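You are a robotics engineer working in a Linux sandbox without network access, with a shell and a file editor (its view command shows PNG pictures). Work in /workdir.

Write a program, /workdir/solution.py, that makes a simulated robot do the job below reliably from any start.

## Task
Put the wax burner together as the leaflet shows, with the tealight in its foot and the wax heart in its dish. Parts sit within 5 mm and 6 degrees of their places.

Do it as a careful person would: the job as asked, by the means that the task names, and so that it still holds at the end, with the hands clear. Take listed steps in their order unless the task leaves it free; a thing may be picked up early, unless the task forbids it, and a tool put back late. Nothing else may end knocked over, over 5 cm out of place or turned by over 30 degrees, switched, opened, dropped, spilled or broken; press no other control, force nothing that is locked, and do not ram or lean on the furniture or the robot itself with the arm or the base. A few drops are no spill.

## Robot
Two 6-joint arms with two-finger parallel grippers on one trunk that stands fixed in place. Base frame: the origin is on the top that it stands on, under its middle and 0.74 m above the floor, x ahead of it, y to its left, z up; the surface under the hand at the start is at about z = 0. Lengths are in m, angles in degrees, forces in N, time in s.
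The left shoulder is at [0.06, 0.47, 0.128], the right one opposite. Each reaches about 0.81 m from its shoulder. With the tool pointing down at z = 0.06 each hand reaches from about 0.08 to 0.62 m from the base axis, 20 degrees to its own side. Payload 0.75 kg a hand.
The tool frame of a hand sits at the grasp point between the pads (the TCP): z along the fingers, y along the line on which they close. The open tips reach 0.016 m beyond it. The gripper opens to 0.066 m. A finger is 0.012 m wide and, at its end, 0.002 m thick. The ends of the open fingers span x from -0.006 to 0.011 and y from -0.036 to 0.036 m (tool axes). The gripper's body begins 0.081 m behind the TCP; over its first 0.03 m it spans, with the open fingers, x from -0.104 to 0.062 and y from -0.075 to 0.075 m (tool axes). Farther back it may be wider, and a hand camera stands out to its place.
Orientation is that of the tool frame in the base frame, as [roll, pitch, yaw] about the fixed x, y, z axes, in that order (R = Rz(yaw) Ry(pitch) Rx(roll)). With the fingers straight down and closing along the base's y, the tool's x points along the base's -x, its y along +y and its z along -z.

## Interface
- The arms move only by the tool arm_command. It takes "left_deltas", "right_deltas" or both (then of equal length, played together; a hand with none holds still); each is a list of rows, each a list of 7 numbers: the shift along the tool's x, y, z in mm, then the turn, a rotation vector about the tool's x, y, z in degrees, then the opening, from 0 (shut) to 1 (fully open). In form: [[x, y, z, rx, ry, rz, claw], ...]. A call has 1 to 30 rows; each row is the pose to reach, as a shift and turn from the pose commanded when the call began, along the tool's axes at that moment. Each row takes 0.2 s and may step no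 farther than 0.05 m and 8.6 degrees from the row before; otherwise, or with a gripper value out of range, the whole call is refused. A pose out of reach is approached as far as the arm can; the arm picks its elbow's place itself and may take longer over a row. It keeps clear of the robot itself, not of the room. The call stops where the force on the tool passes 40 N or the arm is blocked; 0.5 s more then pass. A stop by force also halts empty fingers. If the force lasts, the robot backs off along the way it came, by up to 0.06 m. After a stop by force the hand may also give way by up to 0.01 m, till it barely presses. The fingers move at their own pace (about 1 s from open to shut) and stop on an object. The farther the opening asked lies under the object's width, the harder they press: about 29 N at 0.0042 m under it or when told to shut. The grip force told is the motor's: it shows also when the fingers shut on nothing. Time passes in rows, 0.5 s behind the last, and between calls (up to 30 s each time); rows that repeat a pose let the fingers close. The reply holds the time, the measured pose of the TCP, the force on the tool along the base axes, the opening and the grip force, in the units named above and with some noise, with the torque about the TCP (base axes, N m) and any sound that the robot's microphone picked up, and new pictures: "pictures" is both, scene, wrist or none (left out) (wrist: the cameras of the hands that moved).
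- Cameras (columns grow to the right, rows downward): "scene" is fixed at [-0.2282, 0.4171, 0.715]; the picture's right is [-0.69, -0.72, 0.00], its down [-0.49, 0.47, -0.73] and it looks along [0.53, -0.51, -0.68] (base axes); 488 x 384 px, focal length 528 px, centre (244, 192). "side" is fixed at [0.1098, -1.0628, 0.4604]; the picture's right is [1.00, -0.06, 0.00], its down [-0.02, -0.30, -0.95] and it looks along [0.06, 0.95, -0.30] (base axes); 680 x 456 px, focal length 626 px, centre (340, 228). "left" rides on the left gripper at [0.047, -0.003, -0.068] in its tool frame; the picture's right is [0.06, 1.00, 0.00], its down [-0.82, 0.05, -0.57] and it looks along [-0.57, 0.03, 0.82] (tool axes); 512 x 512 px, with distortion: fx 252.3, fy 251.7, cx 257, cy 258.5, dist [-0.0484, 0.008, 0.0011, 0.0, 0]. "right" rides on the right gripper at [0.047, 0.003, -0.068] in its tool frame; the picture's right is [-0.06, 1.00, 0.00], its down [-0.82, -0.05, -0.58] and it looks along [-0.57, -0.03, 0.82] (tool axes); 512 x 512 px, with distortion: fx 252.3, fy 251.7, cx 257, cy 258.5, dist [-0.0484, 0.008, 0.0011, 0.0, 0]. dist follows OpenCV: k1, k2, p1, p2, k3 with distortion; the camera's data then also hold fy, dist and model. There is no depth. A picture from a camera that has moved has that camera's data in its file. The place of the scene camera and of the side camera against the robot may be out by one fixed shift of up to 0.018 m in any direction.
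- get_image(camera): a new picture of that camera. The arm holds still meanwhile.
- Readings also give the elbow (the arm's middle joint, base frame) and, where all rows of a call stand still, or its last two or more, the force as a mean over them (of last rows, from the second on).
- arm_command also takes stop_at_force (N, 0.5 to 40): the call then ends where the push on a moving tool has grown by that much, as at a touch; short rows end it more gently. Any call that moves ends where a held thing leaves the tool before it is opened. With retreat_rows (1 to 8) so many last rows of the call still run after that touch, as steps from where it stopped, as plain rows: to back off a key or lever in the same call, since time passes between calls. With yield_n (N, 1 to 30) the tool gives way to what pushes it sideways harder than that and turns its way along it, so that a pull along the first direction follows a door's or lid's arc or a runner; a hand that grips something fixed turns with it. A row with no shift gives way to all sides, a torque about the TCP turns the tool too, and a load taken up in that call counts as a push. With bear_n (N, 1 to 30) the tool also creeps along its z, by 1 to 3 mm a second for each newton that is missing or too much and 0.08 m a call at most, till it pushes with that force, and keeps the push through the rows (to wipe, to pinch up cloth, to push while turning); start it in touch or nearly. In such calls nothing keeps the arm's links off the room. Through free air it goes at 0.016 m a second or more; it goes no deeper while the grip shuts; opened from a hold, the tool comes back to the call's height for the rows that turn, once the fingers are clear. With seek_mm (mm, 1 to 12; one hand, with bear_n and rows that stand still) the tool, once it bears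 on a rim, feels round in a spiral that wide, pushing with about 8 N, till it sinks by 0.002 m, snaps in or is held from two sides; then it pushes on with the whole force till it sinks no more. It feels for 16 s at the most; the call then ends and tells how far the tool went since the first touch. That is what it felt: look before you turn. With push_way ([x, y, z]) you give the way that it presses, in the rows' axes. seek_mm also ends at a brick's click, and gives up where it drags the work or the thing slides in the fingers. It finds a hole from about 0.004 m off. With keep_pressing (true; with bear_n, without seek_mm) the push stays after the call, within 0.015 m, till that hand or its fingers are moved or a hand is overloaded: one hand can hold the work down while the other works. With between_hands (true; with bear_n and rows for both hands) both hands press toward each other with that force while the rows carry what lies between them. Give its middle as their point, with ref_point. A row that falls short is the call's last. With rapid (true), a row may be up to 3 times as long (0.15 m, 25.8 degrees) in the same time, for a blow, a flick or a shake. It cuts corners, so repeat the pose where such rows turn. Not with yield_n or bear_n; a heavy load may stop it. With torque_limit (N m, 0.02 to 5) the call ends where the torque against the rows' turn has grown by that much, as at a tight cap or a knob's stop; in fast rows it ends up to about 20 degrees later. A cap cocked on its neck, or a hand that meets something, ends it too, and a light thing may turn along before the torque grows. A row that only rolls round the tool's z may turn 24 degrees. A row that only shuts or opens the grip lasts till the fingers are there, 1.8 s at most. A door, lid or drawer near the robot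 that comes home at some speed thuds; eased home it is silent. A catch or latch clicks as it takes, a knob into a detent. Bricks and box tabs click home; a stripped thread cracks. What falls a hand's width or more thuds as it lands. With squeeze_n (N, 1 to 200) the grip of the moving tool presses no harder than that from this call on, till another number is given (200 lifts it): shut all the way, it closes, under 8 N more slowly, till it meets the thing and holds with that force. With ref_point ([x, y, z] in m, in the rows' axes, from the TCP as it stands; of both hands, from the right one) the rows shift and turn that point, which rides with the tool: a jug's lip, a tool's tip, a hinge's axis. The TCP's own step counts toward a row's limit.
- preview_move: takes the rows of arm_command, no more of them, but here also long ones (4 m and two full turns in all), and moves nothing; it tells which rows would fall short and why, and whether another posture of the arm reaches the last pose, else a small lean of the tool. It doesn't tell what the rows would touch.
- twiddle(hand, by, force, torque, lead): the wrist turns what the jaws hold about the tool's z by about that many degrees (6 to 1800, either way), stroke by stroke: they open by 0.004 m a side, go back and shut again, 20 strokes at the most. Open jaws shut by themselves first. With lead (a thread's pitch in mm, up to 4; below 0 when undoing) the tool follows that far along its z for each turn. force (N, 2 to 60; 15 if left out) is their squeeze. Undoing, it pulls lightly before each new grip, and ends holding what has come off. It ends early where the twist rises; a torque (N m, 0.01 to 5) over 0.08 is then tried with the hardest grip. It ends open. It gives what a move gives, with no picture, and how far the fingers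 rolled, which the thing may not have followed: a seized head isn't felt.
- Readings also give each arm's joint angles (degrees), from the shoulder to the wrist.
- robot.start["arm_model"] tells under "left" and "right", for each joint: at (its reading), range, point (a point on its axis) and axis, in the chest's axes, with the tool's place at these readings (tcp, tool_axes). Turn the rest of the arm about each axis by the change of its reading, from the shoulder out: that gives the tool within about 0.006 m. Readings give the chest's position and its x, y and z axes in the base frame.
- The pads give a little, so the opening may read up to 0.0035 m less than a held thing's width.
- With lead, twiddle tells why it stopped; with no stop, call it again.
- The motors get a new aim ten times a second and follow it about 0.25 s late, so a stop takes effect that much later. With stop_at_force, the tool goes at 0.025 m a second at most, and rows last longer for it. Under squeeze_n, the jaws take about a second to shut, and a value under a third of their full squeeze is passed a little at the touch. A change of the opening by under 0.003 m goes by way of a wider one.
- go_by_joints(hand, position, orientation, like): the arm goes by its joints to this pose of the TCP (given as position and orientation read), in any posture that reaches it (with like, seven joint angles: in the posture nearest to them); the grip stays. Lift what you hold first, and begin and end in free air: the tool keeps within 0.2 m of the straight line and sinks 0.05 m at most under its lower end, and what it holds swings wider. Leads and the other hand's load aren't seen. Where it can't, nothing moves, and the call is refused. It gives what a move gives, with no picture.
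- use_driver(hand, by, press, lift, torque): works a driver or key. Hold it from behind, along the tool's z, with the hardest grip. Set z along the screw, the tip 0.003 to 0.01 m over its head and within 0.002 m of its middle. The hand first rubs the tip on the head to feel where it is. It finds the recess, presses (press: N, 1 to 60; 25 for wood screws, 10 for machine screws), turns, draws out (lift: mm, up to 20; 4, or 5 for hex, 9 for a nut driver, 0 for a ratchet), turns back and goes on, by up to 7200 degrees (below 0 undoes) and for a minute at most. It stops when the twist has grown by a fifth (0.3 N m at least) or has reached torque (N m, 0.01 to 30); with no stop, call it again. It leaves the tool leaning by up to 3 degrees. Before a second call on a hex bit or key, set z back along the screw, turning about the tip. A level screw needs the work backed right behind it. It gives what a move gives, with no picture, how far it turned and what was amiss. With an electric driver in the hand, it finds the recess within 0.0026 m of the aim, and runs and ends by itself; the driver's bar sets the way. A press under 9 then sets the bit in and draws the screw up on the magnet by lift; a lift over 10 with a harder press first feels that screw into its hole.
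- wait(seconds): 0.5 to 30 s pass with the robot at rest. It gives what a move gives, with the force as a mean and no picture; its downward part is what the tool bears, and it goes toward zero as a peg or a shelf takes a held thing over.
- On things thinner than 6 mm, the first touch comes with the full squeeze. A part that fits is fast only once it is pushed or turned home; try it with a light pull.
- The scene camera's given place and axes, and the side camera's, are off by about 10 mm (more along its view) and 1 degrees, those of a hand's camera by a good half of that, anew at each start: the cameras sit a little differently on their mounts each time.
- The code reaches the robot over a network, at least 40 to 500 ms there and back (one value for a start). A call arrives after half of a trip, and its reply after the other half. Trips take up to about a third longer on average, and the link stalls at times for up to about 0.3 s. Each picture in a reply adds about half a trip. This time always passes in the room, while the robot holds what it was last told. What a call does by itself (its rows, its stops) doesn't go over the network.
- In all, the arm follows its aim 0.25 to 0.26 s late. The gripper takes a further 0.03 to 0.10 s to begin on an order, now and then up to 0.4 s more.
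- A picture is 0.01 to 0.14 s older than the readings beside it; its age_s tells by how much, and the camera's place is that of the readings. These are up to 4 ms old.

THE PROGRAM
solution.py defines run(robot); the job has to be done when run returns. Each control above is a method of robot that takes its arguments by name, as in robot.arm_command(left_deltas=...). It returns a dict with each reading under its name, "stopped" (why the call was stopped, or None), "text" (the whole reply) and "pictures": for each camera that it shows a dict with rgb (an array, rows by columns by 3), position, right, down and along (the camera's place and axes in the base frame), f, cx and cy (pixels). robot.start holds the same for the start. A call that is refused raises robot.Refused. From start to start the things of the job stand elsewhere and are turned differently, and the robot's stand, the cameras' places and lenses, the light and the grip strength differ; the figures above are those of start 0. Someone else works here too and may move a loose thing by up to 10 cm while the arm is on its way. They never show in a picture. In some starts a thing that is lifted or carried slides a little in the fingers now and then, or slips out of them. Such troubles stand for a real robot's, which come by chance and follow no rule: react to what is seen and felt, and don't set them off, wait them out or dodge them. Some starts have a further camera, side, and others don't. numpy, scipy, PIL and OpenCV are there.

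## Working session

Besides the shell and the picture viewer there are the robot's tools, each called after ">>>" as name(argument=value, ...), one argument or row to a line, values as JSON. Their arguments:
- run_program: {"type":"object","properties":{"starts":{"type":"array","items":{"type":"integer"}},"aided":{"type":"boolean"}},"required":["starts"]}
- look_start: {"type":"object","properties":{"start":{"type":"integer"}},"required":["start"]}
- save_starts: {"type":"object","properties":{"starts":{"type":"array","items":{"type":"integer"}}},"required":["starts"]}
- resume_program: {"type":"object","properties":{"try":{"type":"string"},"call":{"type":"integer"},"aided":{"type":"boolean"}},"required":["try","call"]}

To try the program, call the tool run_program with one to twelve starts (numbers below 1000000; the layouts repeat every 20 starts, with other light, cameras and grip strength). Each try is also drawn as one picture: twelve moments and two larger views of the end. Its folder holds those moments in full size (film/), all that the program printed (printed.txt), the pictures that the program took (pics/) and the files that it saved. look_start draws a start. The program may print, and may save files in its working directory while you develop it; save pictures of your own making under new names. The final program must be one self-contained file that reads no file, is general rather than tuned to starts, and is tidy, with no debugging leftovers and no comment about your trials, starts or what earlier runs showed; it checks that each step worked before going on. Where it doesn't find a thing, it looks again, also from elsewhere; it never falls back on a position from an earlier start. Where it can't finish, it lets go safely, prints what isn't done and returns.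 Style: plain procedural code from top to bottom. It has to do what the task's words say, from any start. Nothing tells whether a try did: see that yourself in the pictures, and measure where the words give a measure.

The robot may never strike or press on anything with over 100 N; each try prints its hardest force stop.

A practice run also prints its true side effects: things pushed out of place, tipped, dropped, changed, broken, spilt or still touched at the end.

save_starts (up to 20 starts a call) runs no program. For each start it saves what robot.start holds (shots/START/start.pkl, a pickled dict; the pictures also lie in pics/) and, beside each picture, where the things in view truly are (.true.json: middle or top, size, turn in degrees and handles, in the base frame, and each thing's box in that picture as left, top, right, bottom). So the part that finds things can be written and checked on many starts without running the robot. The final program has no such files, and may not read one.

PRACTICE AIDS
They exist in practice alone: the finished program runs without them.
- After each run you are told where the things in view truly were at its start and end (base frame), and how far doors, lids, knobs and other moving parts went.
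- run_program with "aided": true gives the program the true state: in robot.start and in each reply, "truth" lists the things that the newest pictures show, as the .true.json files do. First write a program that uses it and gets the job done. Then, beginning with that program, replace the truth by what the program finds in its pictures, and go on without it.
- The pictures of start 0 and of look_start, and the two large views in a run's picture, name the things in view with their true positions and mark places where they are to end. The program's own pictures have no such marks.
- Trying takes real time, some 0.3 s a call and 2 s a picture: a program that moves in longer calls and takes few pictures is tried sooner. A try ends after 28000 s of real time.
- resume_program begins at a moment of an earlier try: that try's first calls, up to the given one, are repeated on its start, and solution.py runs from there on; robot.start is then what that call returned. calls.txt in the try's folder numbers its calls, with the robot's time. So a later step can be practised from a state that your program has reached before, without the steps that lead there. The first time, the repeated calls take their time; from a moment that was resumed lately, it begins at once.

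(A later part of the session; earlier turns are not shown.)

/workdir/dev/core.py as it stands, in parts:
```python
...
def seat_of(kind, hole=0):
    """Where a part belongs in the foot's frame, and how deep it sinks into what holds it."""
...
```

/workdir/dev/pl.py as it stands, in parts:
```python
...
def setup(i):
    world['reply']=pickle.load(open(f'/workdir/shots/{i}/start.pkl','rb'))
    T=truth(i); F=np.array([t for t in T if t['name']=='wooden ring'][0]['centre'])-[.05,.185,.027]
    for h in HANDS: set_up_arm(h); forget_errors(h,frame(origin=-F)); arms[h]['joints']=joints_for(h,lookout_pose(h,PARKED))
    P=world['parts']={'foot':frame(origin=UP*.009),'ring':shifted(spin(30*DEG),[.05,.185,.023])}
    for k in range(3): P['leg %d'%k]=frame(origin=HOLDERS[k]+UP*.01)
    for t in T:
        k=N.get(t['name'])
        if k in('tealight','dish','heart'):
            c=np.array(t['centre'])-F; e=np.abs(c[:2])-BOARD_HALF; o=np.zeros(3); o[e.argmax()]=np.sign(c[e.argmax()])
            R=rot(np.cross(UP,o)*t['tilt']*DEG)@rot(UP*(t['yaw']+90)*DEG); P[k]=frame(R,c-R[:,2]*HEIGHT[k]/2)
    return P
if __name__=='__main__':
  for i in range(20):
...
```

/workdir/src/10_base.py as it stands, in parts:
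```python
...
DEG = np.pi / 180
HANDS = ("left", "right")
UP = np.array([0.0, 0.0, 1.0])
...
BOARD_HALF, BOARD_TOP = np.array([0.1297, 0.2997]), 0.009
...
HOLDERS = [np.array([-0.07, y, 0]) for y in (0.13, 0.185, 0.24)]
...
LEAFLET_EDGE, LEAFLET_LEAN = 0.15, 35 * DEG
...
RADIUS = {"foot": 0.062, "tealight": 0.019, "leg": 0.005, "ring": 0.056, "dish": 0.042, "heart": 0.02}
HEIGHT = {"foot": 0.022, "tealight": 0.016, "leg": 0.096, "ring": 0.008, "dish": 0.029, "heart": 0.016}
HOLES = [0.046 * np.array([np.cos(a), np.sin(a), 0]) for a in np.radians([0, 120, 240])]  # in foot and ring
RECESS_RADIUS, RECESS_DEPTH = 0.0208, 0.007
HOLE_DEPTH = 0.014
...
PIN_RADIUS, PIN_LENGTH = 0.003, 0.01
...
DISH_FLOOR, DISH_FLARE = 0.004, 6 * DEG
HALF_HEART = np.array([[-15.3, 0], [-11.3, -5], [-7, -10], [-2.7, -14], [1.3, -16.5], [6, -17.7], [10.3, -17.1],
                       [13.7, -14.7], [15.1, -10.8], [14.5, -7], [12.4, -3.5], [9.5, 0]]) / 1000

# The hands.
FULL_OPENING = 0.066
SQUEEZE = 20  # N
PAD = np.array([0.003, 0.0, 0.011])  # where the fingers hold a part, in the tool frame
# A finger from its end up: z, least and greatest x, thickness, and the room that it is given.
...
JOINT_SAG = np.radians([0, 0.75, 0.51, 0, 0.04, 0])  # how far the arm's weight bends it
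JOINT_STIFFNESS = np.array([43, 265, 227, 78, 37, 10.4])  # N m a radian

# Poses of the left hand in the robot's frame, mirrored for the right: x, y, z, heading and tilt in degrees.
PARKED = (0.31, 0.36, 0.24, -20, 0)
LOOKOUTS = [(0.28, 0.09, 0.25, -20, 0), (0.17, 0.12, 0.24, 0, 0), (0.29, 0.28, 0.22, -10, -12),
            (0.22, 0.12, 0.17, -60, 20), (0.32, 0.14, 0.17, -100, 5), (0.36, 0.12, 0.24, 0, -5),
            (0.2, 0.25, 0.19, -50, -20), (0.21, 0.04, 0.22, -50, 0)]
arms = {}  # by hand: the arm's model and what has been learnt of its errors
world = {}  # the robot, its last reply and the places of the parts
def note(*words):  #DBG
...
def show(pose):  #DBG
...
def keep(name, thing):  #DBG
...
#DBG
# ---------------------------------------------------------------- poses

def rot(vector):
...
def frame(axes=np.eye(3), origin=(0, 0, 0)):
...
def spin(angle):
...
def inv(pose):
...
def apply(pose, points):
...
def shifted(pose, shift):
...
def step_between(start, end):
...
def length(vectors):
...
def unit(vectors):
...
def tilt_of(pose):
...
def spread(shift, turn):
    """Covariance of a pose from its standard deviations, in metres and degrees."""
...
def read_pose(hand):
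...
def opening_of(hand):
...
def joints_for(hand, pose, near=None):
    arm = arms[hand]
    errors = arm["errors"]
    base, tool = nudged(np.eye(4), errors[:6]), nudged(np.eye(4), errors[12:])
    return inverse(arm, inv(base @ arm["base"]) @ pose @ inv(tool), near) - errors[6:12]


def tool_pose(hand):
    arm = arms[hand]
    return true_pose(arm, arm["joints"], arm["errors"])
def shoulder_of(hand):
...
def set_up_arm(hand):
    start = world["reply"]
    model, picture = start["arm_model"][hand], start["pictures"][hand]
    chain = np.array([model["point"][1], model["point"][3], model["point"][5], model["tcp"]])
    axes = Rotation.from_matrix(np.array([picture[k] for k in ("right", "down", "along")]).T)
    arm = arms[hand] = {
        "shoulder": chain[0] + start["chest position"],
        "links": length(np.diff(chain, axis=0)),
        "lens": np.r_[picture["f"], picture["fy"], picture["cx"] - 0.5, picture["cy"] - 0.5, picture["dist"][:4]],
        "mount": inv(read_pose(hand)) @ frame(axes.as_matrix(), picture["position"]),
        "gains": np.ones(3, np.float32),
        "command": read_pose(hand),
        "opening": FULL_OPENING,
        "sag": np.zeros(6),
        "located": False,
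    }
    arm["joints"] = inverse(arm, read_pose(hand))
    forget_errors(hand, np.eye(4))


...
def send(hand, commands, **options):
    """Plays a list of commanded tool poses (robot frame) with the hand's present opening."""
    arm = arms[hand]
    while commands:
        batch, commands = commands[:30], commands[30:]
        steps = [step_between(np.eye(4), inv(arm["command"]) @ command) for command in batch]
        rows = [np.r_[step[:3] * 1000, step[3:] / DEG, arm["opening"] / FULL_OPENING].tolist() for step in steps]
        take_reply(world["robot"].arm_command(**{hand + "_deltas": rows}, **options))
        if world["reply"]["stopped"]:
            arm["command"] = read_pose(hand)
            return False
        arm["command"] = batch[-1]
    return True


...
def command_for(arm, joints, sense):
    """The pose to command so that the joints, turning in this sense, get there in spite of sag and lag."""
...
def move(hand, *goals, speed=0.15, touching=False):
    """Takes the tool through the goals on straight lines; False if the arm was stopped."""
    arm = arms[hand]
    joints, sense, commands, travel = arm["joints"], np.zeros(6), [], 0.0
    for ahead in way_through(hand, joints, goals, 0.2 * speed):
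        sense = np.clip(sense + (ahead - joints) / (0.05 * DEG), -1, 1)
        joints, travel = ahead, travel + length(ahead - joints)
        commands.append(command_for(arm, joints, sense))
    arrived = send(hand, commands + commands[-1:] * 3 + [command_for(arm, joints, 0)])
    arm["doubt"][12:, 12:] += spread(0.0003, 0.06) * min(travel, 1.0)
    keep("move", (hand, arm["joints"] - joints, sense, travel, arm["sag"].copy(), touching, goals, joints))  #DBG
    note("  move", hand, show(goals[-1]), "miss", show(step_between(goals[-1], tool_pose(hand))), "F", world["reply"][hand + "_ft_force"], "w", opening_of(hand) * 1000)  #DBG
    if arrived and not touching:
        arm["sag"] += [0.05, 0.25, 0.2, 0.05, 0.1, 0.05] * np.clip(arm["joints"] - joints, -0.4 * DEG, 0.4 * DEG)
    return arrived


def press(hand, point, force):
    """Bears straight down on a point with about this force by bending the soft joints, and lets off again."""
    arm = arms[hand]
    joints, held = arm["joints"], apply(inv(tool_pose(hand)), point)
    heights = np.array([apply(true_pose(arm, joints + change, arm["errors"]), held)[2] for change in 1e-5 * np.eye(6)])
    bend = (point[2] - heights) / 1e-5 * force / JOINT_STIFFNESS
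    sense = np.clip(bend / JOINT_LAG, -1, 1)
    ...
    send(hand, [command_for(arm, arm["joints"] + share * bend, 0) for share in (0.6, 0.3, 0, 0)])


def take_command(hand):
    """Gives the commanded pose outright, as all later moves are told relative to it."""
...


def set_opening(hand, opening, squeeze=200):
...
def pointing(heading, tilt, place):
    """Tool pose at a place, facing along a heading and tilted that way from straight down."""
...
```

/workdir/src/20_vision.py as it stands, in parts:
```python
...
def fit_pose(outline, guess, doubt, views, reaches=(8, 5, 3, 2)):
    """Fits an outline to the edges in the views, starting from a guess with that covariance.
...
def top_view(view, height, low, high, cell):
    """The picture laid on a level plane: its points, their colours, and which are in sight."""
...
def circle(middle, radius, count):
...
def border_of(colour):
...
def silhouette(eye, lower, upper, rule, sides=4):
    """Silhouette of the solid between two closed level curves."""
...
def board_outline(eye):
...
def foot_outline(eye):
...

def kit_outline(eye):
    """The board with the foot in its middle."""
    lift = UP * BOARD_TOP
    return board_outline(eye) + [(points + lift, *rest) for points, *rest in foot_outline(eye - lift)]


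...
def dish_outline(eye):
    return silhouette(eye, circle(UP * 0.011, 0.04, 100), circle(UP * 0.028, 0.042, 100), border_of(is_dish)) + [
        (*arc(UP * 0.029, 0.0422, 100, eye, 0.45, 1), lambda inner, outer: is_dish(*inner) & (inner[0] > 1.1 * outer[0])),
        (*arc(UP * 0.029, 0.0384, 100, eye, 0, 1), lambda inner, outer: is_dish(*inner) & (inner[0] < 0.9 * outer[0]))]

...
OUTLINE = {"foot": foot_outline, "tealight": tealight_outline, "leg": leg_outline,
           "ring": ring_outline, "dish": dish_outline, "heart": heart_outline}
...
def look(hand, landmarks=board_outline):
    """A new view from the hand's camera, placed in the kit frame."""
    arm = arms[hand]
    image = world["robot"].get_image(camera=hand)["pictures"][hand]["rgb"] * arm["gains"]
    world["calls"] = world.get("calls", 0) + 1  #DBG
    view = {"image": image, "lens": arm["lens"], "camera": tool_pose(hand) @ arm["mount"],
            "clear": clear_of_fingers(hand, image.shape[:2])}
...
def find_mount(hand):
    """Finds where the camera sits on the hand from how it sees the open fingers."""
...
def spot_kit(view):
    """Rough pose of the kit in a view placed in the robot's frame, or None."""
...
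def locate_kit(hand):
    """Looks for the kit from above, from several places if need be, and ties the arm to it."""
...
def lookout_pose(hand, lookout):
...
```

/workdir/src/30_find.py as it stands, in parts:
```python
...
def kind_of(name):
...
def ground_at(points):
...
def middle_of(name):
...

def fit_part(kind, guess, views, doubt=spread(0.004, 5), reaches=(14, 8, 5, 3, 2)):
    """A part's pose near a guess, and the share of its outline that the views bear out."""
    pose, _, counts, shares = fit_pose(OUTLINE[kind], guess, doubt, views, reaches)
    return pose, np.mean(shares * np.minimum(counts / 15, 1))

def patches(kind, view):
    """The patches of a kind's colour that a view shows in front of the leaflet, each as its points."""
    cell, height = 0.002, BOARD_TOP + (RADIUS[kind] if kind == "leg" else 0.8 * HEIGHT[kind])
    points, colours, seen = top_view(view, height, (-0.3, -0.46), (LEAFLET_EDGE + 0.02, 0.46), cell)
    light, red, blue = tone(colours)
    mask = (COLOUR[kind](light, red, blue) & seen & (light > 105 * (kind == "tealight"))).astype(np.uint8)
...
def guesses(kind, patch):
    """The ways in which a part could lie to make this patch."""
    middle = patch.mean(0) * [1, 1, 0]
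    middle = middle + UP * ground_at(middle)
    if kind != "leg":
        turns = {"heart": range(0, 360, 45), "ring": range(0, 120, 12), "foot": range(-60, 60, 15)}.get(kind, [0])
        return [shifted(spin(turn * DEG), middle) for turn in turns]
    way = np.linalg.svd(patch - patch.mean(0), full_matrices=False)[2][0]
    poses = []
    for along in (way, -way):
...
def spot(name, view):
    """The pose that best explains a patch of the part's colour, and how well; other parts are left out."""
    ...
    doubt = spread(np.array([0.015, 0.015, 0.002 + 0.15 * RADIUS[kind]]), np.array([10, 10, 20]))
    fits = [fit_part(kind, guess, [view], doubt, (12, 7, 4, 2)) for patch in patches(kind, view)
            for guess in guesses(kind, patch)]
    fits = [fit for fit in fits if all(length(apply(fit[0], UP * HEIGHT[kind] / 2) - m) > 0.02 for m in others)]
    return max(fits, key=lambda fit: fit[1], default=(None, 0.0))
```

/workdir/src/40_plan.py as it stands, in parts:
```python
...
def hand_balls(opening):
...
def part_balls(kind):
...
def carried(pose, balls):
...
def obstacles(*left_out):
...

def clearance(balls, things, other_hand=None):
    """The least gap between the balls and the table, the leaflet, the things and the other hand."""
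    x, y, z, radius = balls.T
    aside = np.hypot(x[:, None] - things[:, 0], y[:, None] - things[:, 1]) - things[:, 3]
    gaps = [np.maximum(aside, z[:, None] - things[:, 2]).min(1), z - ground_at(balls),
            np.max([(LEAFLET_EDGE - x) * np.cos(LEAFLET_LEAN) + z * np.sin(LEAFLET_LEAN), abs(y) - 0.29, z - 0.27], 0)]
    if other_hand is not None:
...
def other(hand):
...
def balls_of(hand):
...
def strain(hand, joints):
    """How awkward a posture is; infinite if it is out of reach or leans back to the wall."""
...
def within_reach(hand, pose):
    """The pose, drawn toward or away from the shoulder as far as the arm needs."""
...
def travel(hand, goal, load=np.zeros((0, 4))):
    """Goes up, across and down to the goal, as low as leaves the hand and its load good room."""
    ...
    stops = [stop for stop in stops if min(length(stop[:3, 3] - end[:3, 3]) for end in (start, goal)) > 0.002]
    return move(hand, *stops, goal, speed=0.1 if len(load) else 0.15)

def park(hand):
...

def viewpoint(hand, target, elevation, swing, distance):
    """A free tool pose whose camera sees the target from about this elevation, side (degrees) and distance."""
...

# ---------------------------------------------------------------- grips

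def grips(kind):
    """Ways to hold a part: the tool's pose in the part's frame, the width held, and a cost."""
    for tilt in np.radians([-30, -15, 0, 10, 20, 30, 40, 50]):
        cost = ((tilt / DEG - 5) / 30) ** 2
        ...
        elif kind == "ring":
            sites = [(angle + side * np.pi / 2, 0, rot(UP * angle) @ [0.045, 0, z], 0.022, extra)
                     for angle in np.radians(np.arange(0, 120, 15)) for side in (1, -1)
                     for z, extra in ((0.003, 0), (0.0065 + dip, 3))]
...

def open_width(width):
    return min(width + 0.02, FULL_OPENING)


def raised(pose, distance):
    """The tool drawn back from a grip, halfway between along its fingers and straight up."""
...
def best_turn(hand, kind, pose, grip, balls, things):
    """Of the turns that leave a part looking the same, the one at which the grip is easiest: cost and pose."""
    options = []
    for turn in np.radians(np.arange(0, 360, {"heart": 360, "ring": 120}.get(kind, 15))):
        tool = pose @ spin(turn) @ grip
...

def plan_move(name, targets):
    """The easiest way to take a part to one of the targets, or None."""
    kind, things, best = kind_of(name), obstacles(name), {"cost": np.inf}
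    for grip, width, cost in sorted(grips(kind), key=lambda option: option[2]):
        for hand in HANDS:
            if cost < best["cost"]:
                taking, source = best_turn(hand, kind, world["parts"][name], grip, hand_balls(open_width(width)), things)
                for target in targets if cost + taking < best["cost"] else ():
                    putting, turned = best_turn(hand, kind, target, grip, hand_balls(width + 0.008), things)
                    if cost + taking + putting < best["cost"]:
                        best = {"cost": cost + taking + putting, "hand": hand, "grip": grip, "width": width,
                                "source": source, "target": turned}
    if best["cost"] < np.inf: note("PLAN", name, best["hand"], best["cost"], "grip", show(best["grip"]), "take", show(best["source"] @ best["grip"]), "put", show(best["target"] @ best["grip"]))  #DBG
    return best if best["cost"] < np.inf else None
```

```bash
cd /workdir && cp -r src /tmp/src_012 && python3 - <<'E'
import re
def sub(f,a,b,n=1):
    s=open(f).read(); assert a in s,(f,a); open(f,'w').write(s.replace(a,b,n))
f='src/10_base.py'
s=open(f).read()
a=s.index('RECESS_RADIUS, RECESS_DEPTH'); b=s.index('HALF_HEART =')
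s=s[:a]+'''RING_INSIDE, PIN_RADIUS, DISH_FLARE = 0.034, 0.003, 6 * DEG
'''+s[b:]
s=s.replace('''
# The hands.
''','''PERIOD = {"foot": 120 * DEG, "ring": 120 * DEG, "heart": 360 * DEG}  # the other parts are round

# The steps of the leaflet: where each part sits in the foot's frame, and how deep it sinks into what holds it.
SEATS = {"tealight": UP * 0.015,
         "leg 1": HOLES[2] + UP * 0.008, "leg 2": HOLES[0] + UP * 0.008, "leg 3": HOLES[1] + UP * 0.008,
         "ring": UP * 0.094, "dish": UP * 0.092, "heart": UP * 0.098}
DEPTH = {"tealight": 0.007, "leg": 0.014, "ring": 0.01, "dish": 0.01, "heart": 0.023}
ATTEMPTS = 8  # for each part

# The hands.
''')
s=s.replace('''JOINT_STIFFNESS = np.array([43, 265, 227, 78, 37, 10.4])  # N m a radian
''','')
a=s.index('def press('); b=s.index('def take_command')
open('/workdir/dev/press_snippet.txt','w').write(s[a:b])
s=s[:a]+s[b:]
s=s.replace('''    """Plays a list of commanded tool poses (robot frame) with the hand's present opening."""''','''    """Plays commanded tool poses (robot frame) at the present opening; a stop raises InterruptedError."""''')
s=s.replace('''            arm["command"] = read_pose(hand)
            return False
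        arm["command"] = batch[-1]
    return True
''','''            arm.update(command=command_for(arm, arm["joints"], 0), stopped=True)
            raise InterruptedError(world["reply"]["stopped"])
        arm["command"] = batch[-1]
''')
s=s.replace('''on straight lines; False if the arm was stopped."""''','''on straight lines, and learns from how far it fell short."""''')
s=s.replace('''    arrived = send(hand, commands +''','''    send(hand, commands +''').replace('''    if arrived and not touching:''','''    if not touching:''').replace('''    return arrived
''','')
s=s.replace('''        "located": False,
''','''        "located": False,
        "stopped": False,
''')
s=s.replace('''# ---------------------------------------------------------------- poses
''','''def truths(reply):  #DBG
    for t in reply.get("truth") or []:  #DBG
        if "ring" in t["name"] and "kit0" not in world: world["kit0"] = np.array(t["centre"]) - [.05, .185, .027]  #DBG
    known = world.setdefault("truth", [])  #DBG
    for t in reply.get("truth") or []:  #DBG
        line = "%s %s yaw %s tilt %s" % (t["name"], np.round((np.array(t["centre"]) - world.get("kit0", 0)) * 1000).astype(int), t["yaw"], t["tilt"])  #DBG
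        if line not in known: known.append(line); note("   TRUE", line)  #DBG
#DBG
#DBG
# ---------------------------------------------------------------- poses
''')
open(f,'w').write(s)

f='src/20_vision.py'
sub(f,'''def kit_outline(eye):
    """The board with the foot in its middle."""
    lift = UP * BOARD_TOP
    return board_outline(eye) + [(points + lift, *rest) for points, *rest in foot_outline(eye - lift)]
''','''def placed(outline, place, eye):
    return [(points + place, *rest) for points, *rest in outline(eye - place)]


def kit_outline(eye):
    """The board with the foot in its middle."""
    return board_outline(eye) + placed(foot_outline, UP * BOARD_TOP, eye)
''')
sub(f,'''    return silhouette(eye, circle(UP * 0.011, 0.04, 100), circle(UP * 0.028, 0.042, 100), border_of(is_dish)) + [
''','''    rim, _, *sides = silhouette(eye, circle(UP * 0.011, 0.04, 100), circle(UP * 0.028, 0.042, 100), border_of(is_dish))
    return [
        rim, *sides,
''')
sub(f,'''    image = world["robot"].get_image(camera=hand)["pictures"][hand]["rgb"] * arm["gains"]
    world["calls"] = world.get("calls", 0) + 1  #DBG
''','''    reply = world["robot"].get_image(camera=hand)
    image = reply["pictures"][hand]["rgb"] * arm["gains"]
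    world["calls"] = world.get("calls", 0) + 1; truths(reply)  #DBG
    if world["calls"] < 5: note("KEYS", list(reply))  #DBG
''')
sub(f,'''    arm = arms[hand]
    for lookout in LOOKOUTS:
        move(hand, lookout_pose(hand, lookout))
        view = look(hand)
        kit = spot_kit(view)
        if kit is None:
            continue
''','''    arm, mounted = arms[hand], find_mount(hand)
    for lookout in LOOKOUTS:
        move(hand, lookout_pose(hand, lookout))
        mounted = mounted or find_mount(hand)
        view = look(hand)
        kit = spot_kit(view)
        if kit is None or not mounted:
            continue
''')

f='src/30_find.py'
sub(f,'''    pose, _, counts, shares = fit_pose(OUTLINE[kind]''','''    if kind not in PERIOD:
        axis = np.r_[0, 0, 0, guess[:3, 2]]
        no_spin = np.eye(6) - 0.999 * np.outer(axis, axis)
        doubt = no_spin @ doubt @ no_spin
    pose, _, counts, shares = fit_pose(OUTLINE[kind]''')
sub(f,'''def patches(kind, view):
    """The patches of a kind's colour that a view shows in front of the leaflet, each as its points."""
    cell, height = 0.002, BOARD_TOP + (RADIUS[kind] if kind == "leg" else 0.8 * HEIGHT[kind])
    points, colours, seen = top_view(view, height, (-0.3, -0.46), (LEAFLET_EDGE + 0.02, 0.46), cell)
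''','''def patches(kind, view, level, low, high):
    """The patches of a kind's colour between two corners, each as its points, for a part lying at this level."""
    cell, height = 0.002, level + (RADIUS[kind] if kind == "leg" else 0.8 * HEIGHT[kind])
    points, colours, seen = top_view(view, height, low, high, cell)
    points[..., 2] = level if level > BOARD_TOP else ground_at(points)
''')
sub(f,'''    middle = patch.mean(0) * [1, 1, 0]
    middle = middle + UP * ground_at(middle)
''','''    middle = patch.mean(0)
''')
sub(f,'''    way = np.linalg.svd(patch - patch.mean(0), full_matrices=False)[2][0]
''','''    way = np.linalg.svd((patch - middle) * [1, 1, 0], full_matrices=False)[2][0]
''')
sub(f,'''    fits = [fit_part(kind, guess, [view], doubt, (12, 7, 4, 2)) for patch in patches(kind, view)
            for guess in guesses(kind, patch)]
''','''    regions = [(BOARD_TOP, (-0.34, -0.5), (LEAFLET_EDGE + 0.02, 0.5))]
    if name in ("ring", "dish", "heart") and "leg 3" in world["seated"]:
        seat = seat_of(name)[:3, 3]
        regions.append((seat[2], seat - 0.08, seat + 0.08))
    fits = [fit_part(kind, guess, [view], doubt, (12, 7, 4, 2)) for region in regions
            for patch in patches(kind, view, *region) for guess in guesses(kind, patch)]
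''')
sub(f,'''def fit_part(''','''def seat_of(name):
    """The pose in which a part belongs. The dish has some play, which the heart shares."""
    seat = world["parts"]["foot"] @ frame(origin=SEATS[name])
    if name == "heart" and "dish" in world["seated"]:
        return shifted(seat, (middle_of("dish") - seat[:3, 3]) * [0.5, 0.5, 0])
    return seat


def miss_of(name, pose):
    """How far a pose is from the part's seat: its shift, its tilt and its turn."""
    seat, period = seat_of(name), PERIOD.get(kind_of(name), 1e-6)
    turn = np.arctan2(pose[:3, 0] @ seat[:3, 1], pose[:3, 0] @ seat[:3, 0])
    return pose[:3, 3] - seat[:3, 3], tilt_of(pose), (turn + period / 2) % period - period / 2


def fit_part(''')
s=open(f).read()
s=s.rstrip()+'''


def burner_outline(eye):
    """The foot with the legs and the ring, as far as they are in."""
    rigid = [name for name in world["seated"] if kind_of(name) in ("leg", "ring")]
    return foot_outline(eye) + [edge for name in rigid for edge in placed(OUTLINE[kind_of(name)], SEATS[name], eye)]


def follow_burner(views, guess):
    """Updates where the burner stands and lines the views up on it; False if they don't show it there."""
    level = spread(np.array([0.004, 0.004, 1e-5]), np.array([0.01, 0.01, 2]))
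    foot, _, counts, shares = fit_pose(burner_outline, guess, level, views, (12, 7, 4, 2))
    note("  burner", show(foot), counts, shares)  #DBG
    if not any((counts > 60) & (shares > 0.25)):
        return False
    for view in views:
        seen = fit_pose(burner_outline, foot, spread(0.001, 0.1), [view], (3, 2))[0]
        view["camera"] = foot @ inv(seen) @ view["camera"]
    for name in world["seated"] + ["foot"]:
        world["parts"][name] = foot @ inv(world["parts"]["foot"]) @ world["parts"][name]
    return True


'''
open(f,'w').write(s)

f='src/40_plan.py'
sub(f,'''def clearance(balls, things, other_hand=None):
    """The least gap between the balls and the table, the leaflet, the things and the other hand."""
    x, y, z, radius = balls.T
    aside = np.hypot(x[:, None] - things[:, 0], y[:, None] - things[:, 1]) - things[:, 3]
    gaps = [np.maximum(aside, z[:, None] - things[:, 2]).min(1), z - ground_at(balls),
''','''def gaps_to(things, points):
    aside = length(points[:, None, :2] - things[:, :2]) - things[:, 3]
    return np.maximum(aside, points[:, None, 2] - things[:, 2]).min(1)


def clearance(balls, things, other_hand=None):
    """The least gap between the balls and the table, the leaflet, the things and the other hand."""
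    x, y, z, radius = balls.T
    gaps = [gaps_to(things, balls), z - ground_at(balls),
''')
sub(f,'''    return move(hand, *stops, goal,''','''    move(hand, *stops, goal,''')
s=open(f).read()
a=s.index('def viewpoint('); b=s.index('# ---------------------------------------------------------------- grips')
s=s[:a]+'''def viewpoint(hand, name, target, elevation, swing, distance):
    """A free tool pose whose camera sees a part at the target from about this elevation, side and distance."""
    things, neighbour, balls = obstacles(), balls_of(other(hand)), hand_balls(FULL_OPENING)
    neighbour = np.vstack([neighbour, neighbour - [0, 0, 0.035, 0]])
    in_burner = length((target - middle_of("foot"))[:2]) < 0.03
    screens = obstacles(name, *world["seated"] * int(in_burner))
    screens = screens[screens[:, 2] > 0.06]
    away, options = target - shoulder_of(hand), []
    for rise, turn, farther in np.mgrid[-30:31:10, -60:61:10, 0:0.21:0.03].reshape(3, -1).T:
        pose = pointing(np.arctan2(away[1], away[0]) + (swing + turn) * DEG, (68 - elevation - rise) * DEG, target)
        sight = pose[:3, :3] @ rot([0, -22 * DEG, 0]) @ UP
        pose = shifted(pose, -sight * (distance + farther)) @ frame(origin=-arms[hand]["mount"][:3, 3])
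        beyond = 0.11 if kind_of(name) == "leg" else -0.02  # a leg doesn't show against another one
        free = gaps_to(screens, target + np.outer(np.linspace(-distance, beyond, 40), sight)).min()
        cost = (rise / 15) ** 2 + (turn / 30) ** 2 + farther / 0.04 + np.clip((0.02 - free) / 0.002, 0, 8)
        options.append((cost + strain(hand, joints_for(hand, pose)), pose))
    for cost, pose in sorted(options, key=lambda option: option[0]):
        if cost < np.inf and clearance(carried(pose, balls), things, neighbour) > 0.016:
            note(" viewpoint", hand, name, cost)  #DBG
            return pose
    return lookout_pose(hand, PARKED)


'''+s[b:]
s=s.replace('''    for tilt in np.radians([-30, -15, 0, 10, 20, 30, 40, 50]):''','''    for tilt in np.radians([-30, -15, 0, 10, 20, 30, 40, 50] + [-58, 60, 68] * (kind == "leg")):''')
s=s.replace('''rot(UP * angle) @ [0.045, 0, z], 0.022, extra)
                     for angle''','''rot(UP * angle) @ [0.045, 0, z], 0.022, extra + 2 * np.sin(1.5 * angle))
                     for angle''')
s=s.replace('''def open_width(width):
    return min(width + 0.02, FULL_OPENING)


''','')
s=s.replace('''np.radians(np.arange(0, 360, {"heart": 360, "ring": 120}.get(kind, 15)))''','''np.arange(0, 359 * DEG, PERIOD.get(kind, 15 * DEG))''')
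a=s.index('def plan_move(')
s=s[:a]+'''def plan_move(name, targets):
    """The easiest way to take a part to one of the targets; its cost is infinite if there is none."""
    kind, things, best = kind_of(name), obstacles(name), {"cost": np.inf}
    for grip, width, cost in sorted(grips(kind), key=lambda option: option[2]):
        for hand in HANDS if cost < best["cost"] else ():
            taking, source = best_turn(hand, kind, world["parts"][name], grip, hand_balls(width + ROOM_TO_TAKE), things)
            for target in targets if cost + taking < best["cost"] else ():
                putting, turned = best_turn(hand, kind, target, grip, hand_balls(width + ROOM_TO_LEAVE), things)
                if cost + taking + putting < best["cost"]:
                    best = {"name": name, "cost": cost + taking + putting, "hand": hand, "grip": grip,
                            "width": width, "source": source, "target": turned}
    if best["cost"] < np.inf: note("PLAN", name, best["hand"], best["cost"], "grip", show(best["grip"]), "take", show(best["source"] @ best["grip"]), "put", show(best["target"] @ best["grip"]))  #DBG
    return best


def resting_places(name):
    """Poses on a free part of the mat, in which a part can lie until it is gripped afresh."""
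    kind, now = kind_of(name), middle_of(name)
    places = np.array([[x, y, BOARD_TOP] for x in np.arange(-0.06, 0.07, 0.02) for y in np.arange(-0.24, 0.25, 0.02)])
    room = gaps_to(obstacles(name), places) - max(RADIUS[kind], HEIGHT[kind] / 2)
    place = places[np.argmax(np.minimum(room, 0.08) - 0.1 * length(places - now))]
    lying = frame(rot([0, np.pi / 2, 0]), [-HEIGHT[kind] / 2, 0, RADIUS[kind]]) if kind == "leg" else np.eye(4)
    return [shifted(spin(turn) @ lying, place) for turn in np.radians(np.arange(0, 360, 30))]


'''
open(f,'w').write(s)
sub('src/10_base.py','''SQUEEZE = 20  # N
''','''ROOM_TO_TAKE, ROOM_TO_LEAVE = 0.02, 0.01  # how much wider than a part the fingers open
SQUEEZE = 20  # N
''')
E
cat > src/50_job.py <<'E'
# ---------------------------------------------------------------- looking at the parts

def get_ready():
    """Ties both arms to the kit and notes where the parts lie; False if the kit isn't found."""
    for hand in HANDS:
        move(hand, shifted(tool_pose(hand), UP * max(0.0, 0.19 - tool_pose(hand)[2, 3])), lookout_pose(hand, PARKED))
        take_command(hand)
    views = []
    for hand in HANDS:
        if not locate_kit(hand):
            return False
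        for lookout in LOOKOUTS[4:0:-1]:
            move(hand, within_reach(hand, lookout_pose(hand, lookout)))
            views.append(look(hand, kit_outline))
        move(hand, lookout_pose(hand, PARKED))
    world["parts"]["foot"] = frame(origin=UP * BOARD_TOP)
    for index, holder in enumerate(HOLDERS):
        world["parts"]["leg %d" % (index + 1)] = frame(origin=holder + UP * 0.01)
    for name in ("ring", "dish", "heart", "tealight"):
        pose, score = max((spot(name, view) for view in views), key=lambda fit: fit[1])
        note("spotted", name, score, pose is not None and show(pose))  #DBG
        if score > 0.5:
            world["parts"][name] = pose
    return True


def view_of(name, target, elevation, swing, distance):
    """A view of the target from the nearer hand, with the other one out of the way."""
    hand = min(HANDS, key=lambda side: length(target - shoulder_of(side)))
    park(other(hand))
    set_opening(hand, FULL_OPENING)
    travel(hand, viewpoint(hand, name, target, elevation, swing, distance))
    return look(hand)


def inspect(name):
    """Measures a part from two sides where it is thought to be; False if it isn't there."""
    kind = kind_of(name)
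    sides = ((50, 25), (50, -25)) if kind == "leg" else ((55, 25), (78, -20))
    views = [view_of(name, middle_of(name), elevation, swing, 0.17) for elevation, swing in sides]
    if length(middle_of(name) - middle_of("foot")) < 0.12:
        follow_burner(views, world["parts"]["foot"])
    pose, score = fit_part(kind, world["parts"][name], views, spread(0.008, 10))
    note("INSPECT", name, show(pose), score)  #DBG
    keep("fit", (name, "inspect", pose, score, views))  #DBG
    if score > 0.5:
        world["parts"][name] = pose
    return score > 0.5


def find(name):
    """Looks for a part where it was last, and then all over the table, from two sides."""
    if name in world["parts"] and inspect(name):
        return True
    last = world["parts"].pop(name, np.eye(4))[:3, 3] * [1, 1, 0]
    places = [last] + [np.array([x, y, 0]) for x in (-0.17, 0.07) for y in (-0.32, -0.11, 0.11, 0.32)]
    for swing in (-20, 30):
        for place in sorted(places, key=lambda place: length(place - last)):
            view = view_of(name, place, 70, swing, 0.27)
            pose, score = spot(name, view)
            note("SEARCH", name, place * 1000, score, pose is not None and show(pose))  #DBG
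            if pose is not None: keep("fit", (name, "search", pose, score, [view]))  #DBG
            if score > 0.45:
                world["parts"][name] = pose
                if inspect(name):
                    return True
                del world["parts"][name]
    return False


def is_seated(name):
    shift, tilt, turn = miss_of(name, world["parts"][name])
    if length(shift) < 0.03: note("SEATED?", name, shift * 1000, tilt / DEG, turn / DEG)  #DBG
    return length(shift) < 0.0035 and np.hypot(tilt, turn) < 4 * DEG


# ---------------------------------------------------------------- moving the parts

def is_held(plan):
    return abs(opening_of(plan["hand"]) - plan["width"]) < min(0.006, 0.65 * plan["width"])


def let_go(plan):
    """Opens the hand and draws it back, and notes the part as lying where it was held."""
    hand = plan["hand"]
    world["parts"][plan["name"]], world["load"] = tool_pose(hand) @ plan["held"], None
    set_opening(hand, plan["width"] + ROOM_TO_LEAVE)
    move(hand, raised(tool_pose(hand), 0.06), speed=0.05)


def pick_up(plan):
    """Steers the hand onto a part by its camera, grips and lifts it; False if it was gone or isn't held."""
    name, hand, grip, source = plan["name"], plan["hand"], plan["grip"], plan["source"]
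    kind, pose = kind_of(name), source
    park(other(hand))
    travel(hand, raised(pose @ grip, 0.065 if kind == "leg" else 0.045))
    set_opening(hand, plan["width"] + ROOM_TO_TAKE)
    for distance in (0.02, 0, 0, 0, 0, None):
        view = look(hand)
        guess = shifted(source, (pose[:3, 3] - source[:3, 3]) * [1, 1, 0])
        pose, score = fit_part(kind, guess, [view], spread(np.array([0.002, 0.002, 0.0005]), 0.4), (12, 7, 4, 2))
        miss = apply(inv(pose @ grip), tool_pose(hand)[:3, 3])
        note("  approach", show(pose), score, "miss", miss * 1000)  #DBG
        keep("fit", (name, "approach", pose, score, [view]))  #DBG
        if score < 0.35 or distance is None or length(miss / [0.002, 0.002, 0.0017]) < 1:
            break
        move(hand, raised(pose @ grip, max(distance, 0.012)), raised(pose @ grip, distance), speed=0.04)
    if score >= 0.35 and length(miss) < 0.005:
        set_opening(hand, 0, SQUEEZE)
    if not is_held(plan):
        set_opening(hand, plan["width"] + ROOM_TO_TAKE)
        move(hand, raised(tool_pose(hand), 0.05), speed=0.05)
        return False
    del world["parts"][name]
    world["load"], plan["held"] = plan, shifted(inv(grip), -miss * [1, 0, 1])
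    move(hand, shifted(tool_pose(hand), UP * 0.03), speed=0.04)
    return True


def watch(plan):
    """Measures the burner and the held part with both cameras, and gives the part's pose."""
    name, kind = plan["name"], kind_of(plan["name"])
    views = [look(hand) for hand in HANDS]
    follow_burner(views, world["parts"]["foot"])
    guess = tool_pose(plan["hand"]) @ plan["held"]
    pose, score = fit_part(kind, guess, views)
    shift, tilt, turn = miss_of(name, pose); note("  WATCH", name, shift * 1000, tilt / DEG, turn / DEG, "score", score, "slid", show(step_between(guess, pose)), "w", opening_of(plan["hand"]) * 1000)  #DBG
    keep("fit", (name, "watch", pose, score, views))  #DBG
    if not is_held(plan):
        raise InterruptedError("the part is lost")
    return pose


def put_in(plan):
    """Lowers the held part into its seat, aims again where it lands on the rim, and lets go."""
    name, kind, hand = plan["name"], kind_of(plan["name"]), plan["hand"]
    depth, turned = DEPTH[kind], inv(seat_of(name)) @ plan["target"]
    load = carried(plan["held"], part_balls(kind))
    travel(hand, shifted(plan["target"], UP * (depth + 0.018)) @ inv(plan["held"]), load)
    set_opening(other(hand), FULL_OPENING)
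    travel(other(hand), viewpoint(other(hand), name, plan["target"][:3, 3] + UP * depth, 30, 0, 0.2))
    bias, margin = np.zeros(3), min(depth, 0.012)
    for tries in range(8):
        pose = watch(plan)
        plan["held"] = inv(tool_pose(hand)) @ pose
        goal = shifted(seat_of(name) @ turned, -bias) @ inv(plan["held"])
        move(hand, shifted(goal, UP * (depth + 0.008)), speed=0.04)
        move(hand, shifted(goal, UP * 0.4 * (margin - 0.007)), speed=0.02, touching=True)
        pose = watch(plan)
        shift, tilt, turn = miss_of(name, pose)
        felt = miss_of(name, tool_pose(hand) @ plan["held"])[0]
        inside = max(shift[2] + 0.7 * RADIUS[kind] * tilt, felt[2]) < 0.68 * margin
        play = 0.0015 + 0.0003 * tries if kind in ("dish", "heart") else 0.005
        note("  PECK", name, tries, inside, "felt", felt * 1000)  #DBG
        if inside and length(shift[:2]) < play and abs(turn) < 3 * DEG:
            plan["held"] = inv(tool_pose(hand)) @ shifted(seat_of(name) @ turned, shift * [1, 1, 0])
            return let_go(plan)
        bias[:2] += np.clip(0.5 * shift[:2], -0.0015, 0.0015)
        move(hand, shifted(tool_pose(hand), UP * max(0.008, depth + 0.008 - felt[2])), speed=0.04)


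def set_down(plan):
    """Lays the held part down at the plan's target on the mat."""
    hand, goal = plan["hand"], plan["target"] @ inv(plan["held"])
    travel(hand, shifted(goal, UP * 0.025), carried(plan["held"], part_balls(kind_of(plan["name"]))))
    move(hand, shifted(goal, UP * 0.001), speed=0.02, touching=True)
    let_go(plan)


def recover():
    """After a stop: notes where a lost part fell, and brings the stopped arm back under command."""
    plan = world["load"]
    if plan and not is_held(plan):
        let_go(plan)
        pose = world["parts"][plan["name"]]
        shift = miss_of(plan["name"], pose)[0]
        pose[2, 3] = pose[2, 3] - shift[2] if length(shift[:2]) < 0.01 else ground_at(pose[:3, 3])
    for hand, arm in arms.items():
        if arm["stopped"]:
            move(hand, raised(tool_pose(hand), 0.03), speed=0.05, touching=True)
            take_command(hand)
            arm["stopped"] = False


# ---------------------------------------------------------------- the job

def bring(name):
    """Takes a part to its seat, or first to a free place if no good grip serves at both ends."""
    plan, finish = plan_move(name, [seat_of(name)]), put_in
    if plan["cost"] > 6:
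        detour = plan_move(name, resting_places(name))
        if detour["cost"] + 4 + 100 * (name in world["regripped"]) < plan["cost"]:
            plan, finish = detour, set_down
            world["regripped"].append(name)
    plan["finish"] = finish
    if plan["cost"] < np.inf and pick_up(plan):
        finish(plan)


def fit_in(name):
    """Brings a part to its seat, again if need be, until it is seen to sit there."""
    for _ in range(ATTEMPTS):
        try:
            recover()
            if world["load"]:
                world["load"]["finish"](world["load"])
            elif not find(name):
                return False
            elif is_seated(name):
                return True
            else:
                bring(name)
        except (InterruptedError, world["robot"].Refused) as reason:
            note("STOP", reason)  #DBG
            continue
    return False


def run(robot):
    world.update(robot=robot, reply=robot.start, parts={}, seated=[], regripped=[], load=None)
    if resumed(): return finish_job()  #DBG
    truths(robot.start)  #DBG
    for hand in HANDS:
        set_up_arm(hand)
    if get_ready():
        finish_job()


def finish_job():
    for name in SEATS:
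        if name in world["seated"]: continue  #DBG
        checkpoint(name)  #DBG
        if not fit_in(name):
            break
        world["seated"].append(name)
    recover()
    for hand in HANDS:
        park(hand)
    print("Not done:", [name for name in SEATS if name not in world["seated"]])
    note("END", world["seated"], world["reply"]["clock"])  #DBG
def checkpoint(name):  #DBG
    note("CHECKPOINT", name, world["reply"]["clock"]); keep("checkpoint", (name, arms, world))  #DBG
def resumed():  #DBG
    if "STATE" in globals():  #DBG
        a, w = pickle.loads(bytes.fromhex(STATE)); arms.update(a); world.update(w); return True  #DBG
E
python3 dev/build.py && cd dev && python3 - <<'E'
s=open('pl.py').read()
s=s.replace("    P=world['parts']=","    world.update(seated=[],regripped=[],load=None)\n    P=world['parts']=").replace("'leg %d'%k","'leg %d'%(k+1)")
s=s[:s.index("if __name__")]+'''def at(h,pose): arms[h]['joints']=joints_for(h,pose)
def cam(h,pose,t):
    d=t-(pose@arms[h]['mount'])[:3,3]; return '%d/%d/%d'%(np.arctan2(d[1],d[0])/DEG,np.arcsin(-unit(d)[2])/DEG,length(d)*100)
if __name__=='__main__':
  for i in map(int,sys.argv[1:]) if sys.argv[1:] else range(20):
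    P=setup(i); out=[]; t0=time.time()
    for n in SEATS:
        tg=seat_of(n); p=plan_move(n,[tg])
        if p['cost']>6:
            q=plan_move(n,resting_places(n)); out.append('[%.1f via %.1f %s]'%(p['cost'],q['cost'],(q['target'][:2,3]*1000).round()))
            P[n]=q['target']; p=plan_move(n,[tg])
        h=p['hand']; at(h,shifted(p['target'],UP*(DEPTH[kind_of(n)]+.018))@p['grip']); del P[n]; t=tg[:3,3]+UP*DEPTH[kind_of(n)]
        out.append('%s:%s%.1f/%d<%s>'%(n[:3],h[0],p['cost'],180-tilt_of(p['grip'])/DEG+.5,cam(other(h),viewpoint(other(h),n,t,30,0,.2),t))); P[n]=tg; world['seated'].append(n); at(h,lookout_pose(h,PARKED))
    print(i,*out,'%.1fs'%(time.time()-t0))
'''
open('pl.py','w').write(s)
E
export OMP_NUM_THREADS=1; python3 pl.py
```

```text
0 tea:r2.6/10<-83/29/26> leg:l0.0/0<58/29/26> leg:l0.0/0<73/29/26> leg:l0.2/0<60/29/26> rin:l0.1/0<47/29/23> dis:r0.4/6<-63/29/20> hea:r3.0/20<-63/29/23> 2.2s
1 tea:l2.3/0<52/29/26> leg:l0.0/0<53/29/26> leg:l0.1/0<57/29/26> leg:l0.5/15<65/29/29> rin:l0.1/0<52/29/23> dis:r0.3/6<-89/29/26> hea:r3.0/0<-79/29/26> 2.4s
2 tea:l2.3/0<63/29/26> leg:l0.0/0<54/29/26> leg:l0.4/0<59/29/26> leg:l0.7/15<66/29/29> rin:l0.1/0<53/29/23> dis:r0.6/12<-66/29/20> hea:r4.4/20<-76/39/23> 2.6s
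3 tea:r2.6/0<-59/39/29> leg:l0.0/0<53/29/26> leg:l0.1/0<57/29/26> leg:l0.5/15<65/29/29> rin:l0.1/0<52/29/23> dis:r0.3/6<-69/29/20> hea:r2.9/10<-69/29/23> 2.9s
4 tea:r2.3/0<-66/39/29> leg:l0.0/10<45/29/26> leg:l0.0/10<70/29/26> leg:l0.0/0<59/29/26> rin:l0.2/10<45/29/20> dis:r0.2/6<-56/29/20> [8.4 via 6.0 [  60. -160.]] hea:r2.7/10<-66/29/26> 2.5s
5 tea:r2.4/0<-59/39/29> leg:l0.0/0<53/29/26> leg:l0.1/0<57/29/26> leg:l0.5/15<65/29/29> rin:l0.1/0<52/29/23> dis:r0.3/6<-69/29/20> hea:r2.9/10<-79/29/26> 2.4s
6 tea:l3.4/10<52/29/23> leg:l0.0/0<53/29/26> leg:l0.1/0<57/29/26> leg:l0.5/15<65/29/29> rin:l0.1/0<52/29/23> dis:r0.3/6<-69/29/20> hea:r2.7/10<-79/29/26> 2.7s
7 tea:r3.8/15<-78/29/29> leg:r0.1/10<-61/29/26> leg:r0.6/20<-73/29/26> leg:l0.0/10<57/29/26> rin:l0.7/20<52/29/19> dis:r0.2/6<-78/29/32> hea:r2.8/0<-68/29/26> 2.9s
8 tea:r4.7/15<-71/39/29> leg:l0.0/10<51/29/26> leg:l0.0/10<55/29/26> leg:l0.1/0<54/29/26> rin:l0.1/10<60/29/23> dis:r0.2/6<-51/29/20> hea:r2.0/10<-71/29/26> 2.4s
9 tea:r2.3/0<-66/39/29> leg:l0.0/10<45/29/26> leg:l0.0/10<70/29/26> leg:l0.0/0<59/29/26> rin:l0.2/10<45/29/20> dis:r0.2/6<-66/29/20> [inf via 5.4 [ -60. -160.]] hea:r2.5/0<-66/29/26> 3.0s
10 tea:l2.7/10<53/29/23> leg:l0.0/0<54/29/26> leg:l0.4/0<59/29/26> leg:l0.7/15<66/29/29> rin:l0.1/0<53/29/23> dis:r0.7/12<-66/29/20> hea:r3.5/20<-86/29/23> 2.9s
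11 tea:l2.7/0<75/29/26> leg:l0.0/10<55/29/26> leg:l0.0/10<70/29/26> leg:l0.0/0<59/29/26> rin:l0.2/10<45/29/20> dis:r0.2/6<-66/29/20> hea:r2.3/0<-66/29/26> 2.7s
12 tea:r2.3/0<-66/39/29> leg:l0.0/10<55/29/26> leg:l0.0/10<70/29/26> leg:l0.0/0<59/29/26> rin:l0.2/10<45/29/20> dis:r0.2/6<-56/29/20> hea:r3.0/0<-66/29/29> 2.5s
13 tea:l2.3/0<59/29/26> leg:l0.0/0<59/29/26> leg:l0.2/0<55/29/26> leg:l0.5/15<52/29/26> rin:l0.2/0<39/29/20> dis:r1.0/12<-80/29/23> hea:l2.7/10<69/29/26> 2.6s
14 tea:r2.7/10<-38/29/26> leg:l0.0/10<72/29/26> leg:l0.0/10<68/29/26> leg:l0.0/0<56/29/26> rin:l0.2/10<62/29/23> dis:r0.5/12<-68/29/25> hea:l4.9/30<62/29/23> 2.3s
15 tea:r2.3/0<-61/39/29> leg:l0.0/10<51/29/26> leg:l0.0/10<55/29/26> leg:l0.1/0<54/29/26> rin:l0.1/10<60/29/23> dis:r0.2/6<-101/29/28> hea:r4.5/15<-91/29/29> 2.5s
16 tea:r2.6/10<-83/29/26> leg:l0.0/0<58/29/26> leg:l0.0/0<73/29/26> leg:l0.2/0<60/29/26> rin:l0.1/0<47/29/23> dis:r0.4/6<-93/29/23> [6.6 via 3.4 [  60. -160.]] hea:r3.4/10<-63/29/23> 2.4s
17 tea:l2.3/0<72/29/26> leg:l0.0/10<72/29/26> leg:l0.0/10<68/29/26> leg:l0.0/0<56/29/26> rin:l0.2/10<62/29/23> dis:r0.5/12<-68/29/26> hea:r5.1/30<-58/29/23> 2.5s
18 tea:r2.3/0<-63/39/29> leg:r0.3/20<-77/29/26> leg:r0.9/30<-69/29/26> leg:l0.0/10<51/29/26> rin:l2.0/10<67/29/23> dis:r0.2/6<-63/29/20> hea:r4.6/15<-43/29/20> 2.9s
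19 tea:r2.8/0<-66/39/29> leg:l0.0/10<45/29/26> leg:l0.0/10<70/29/26> leg:l0.0/0<59/29/26> rin:l0.2/10<45/29/20> dis:r0.2/6<-56/29/20> [10.0 via 4.1 [  60. -160.]] hea:r2.6/10<-66/29/26> 2.6s
```

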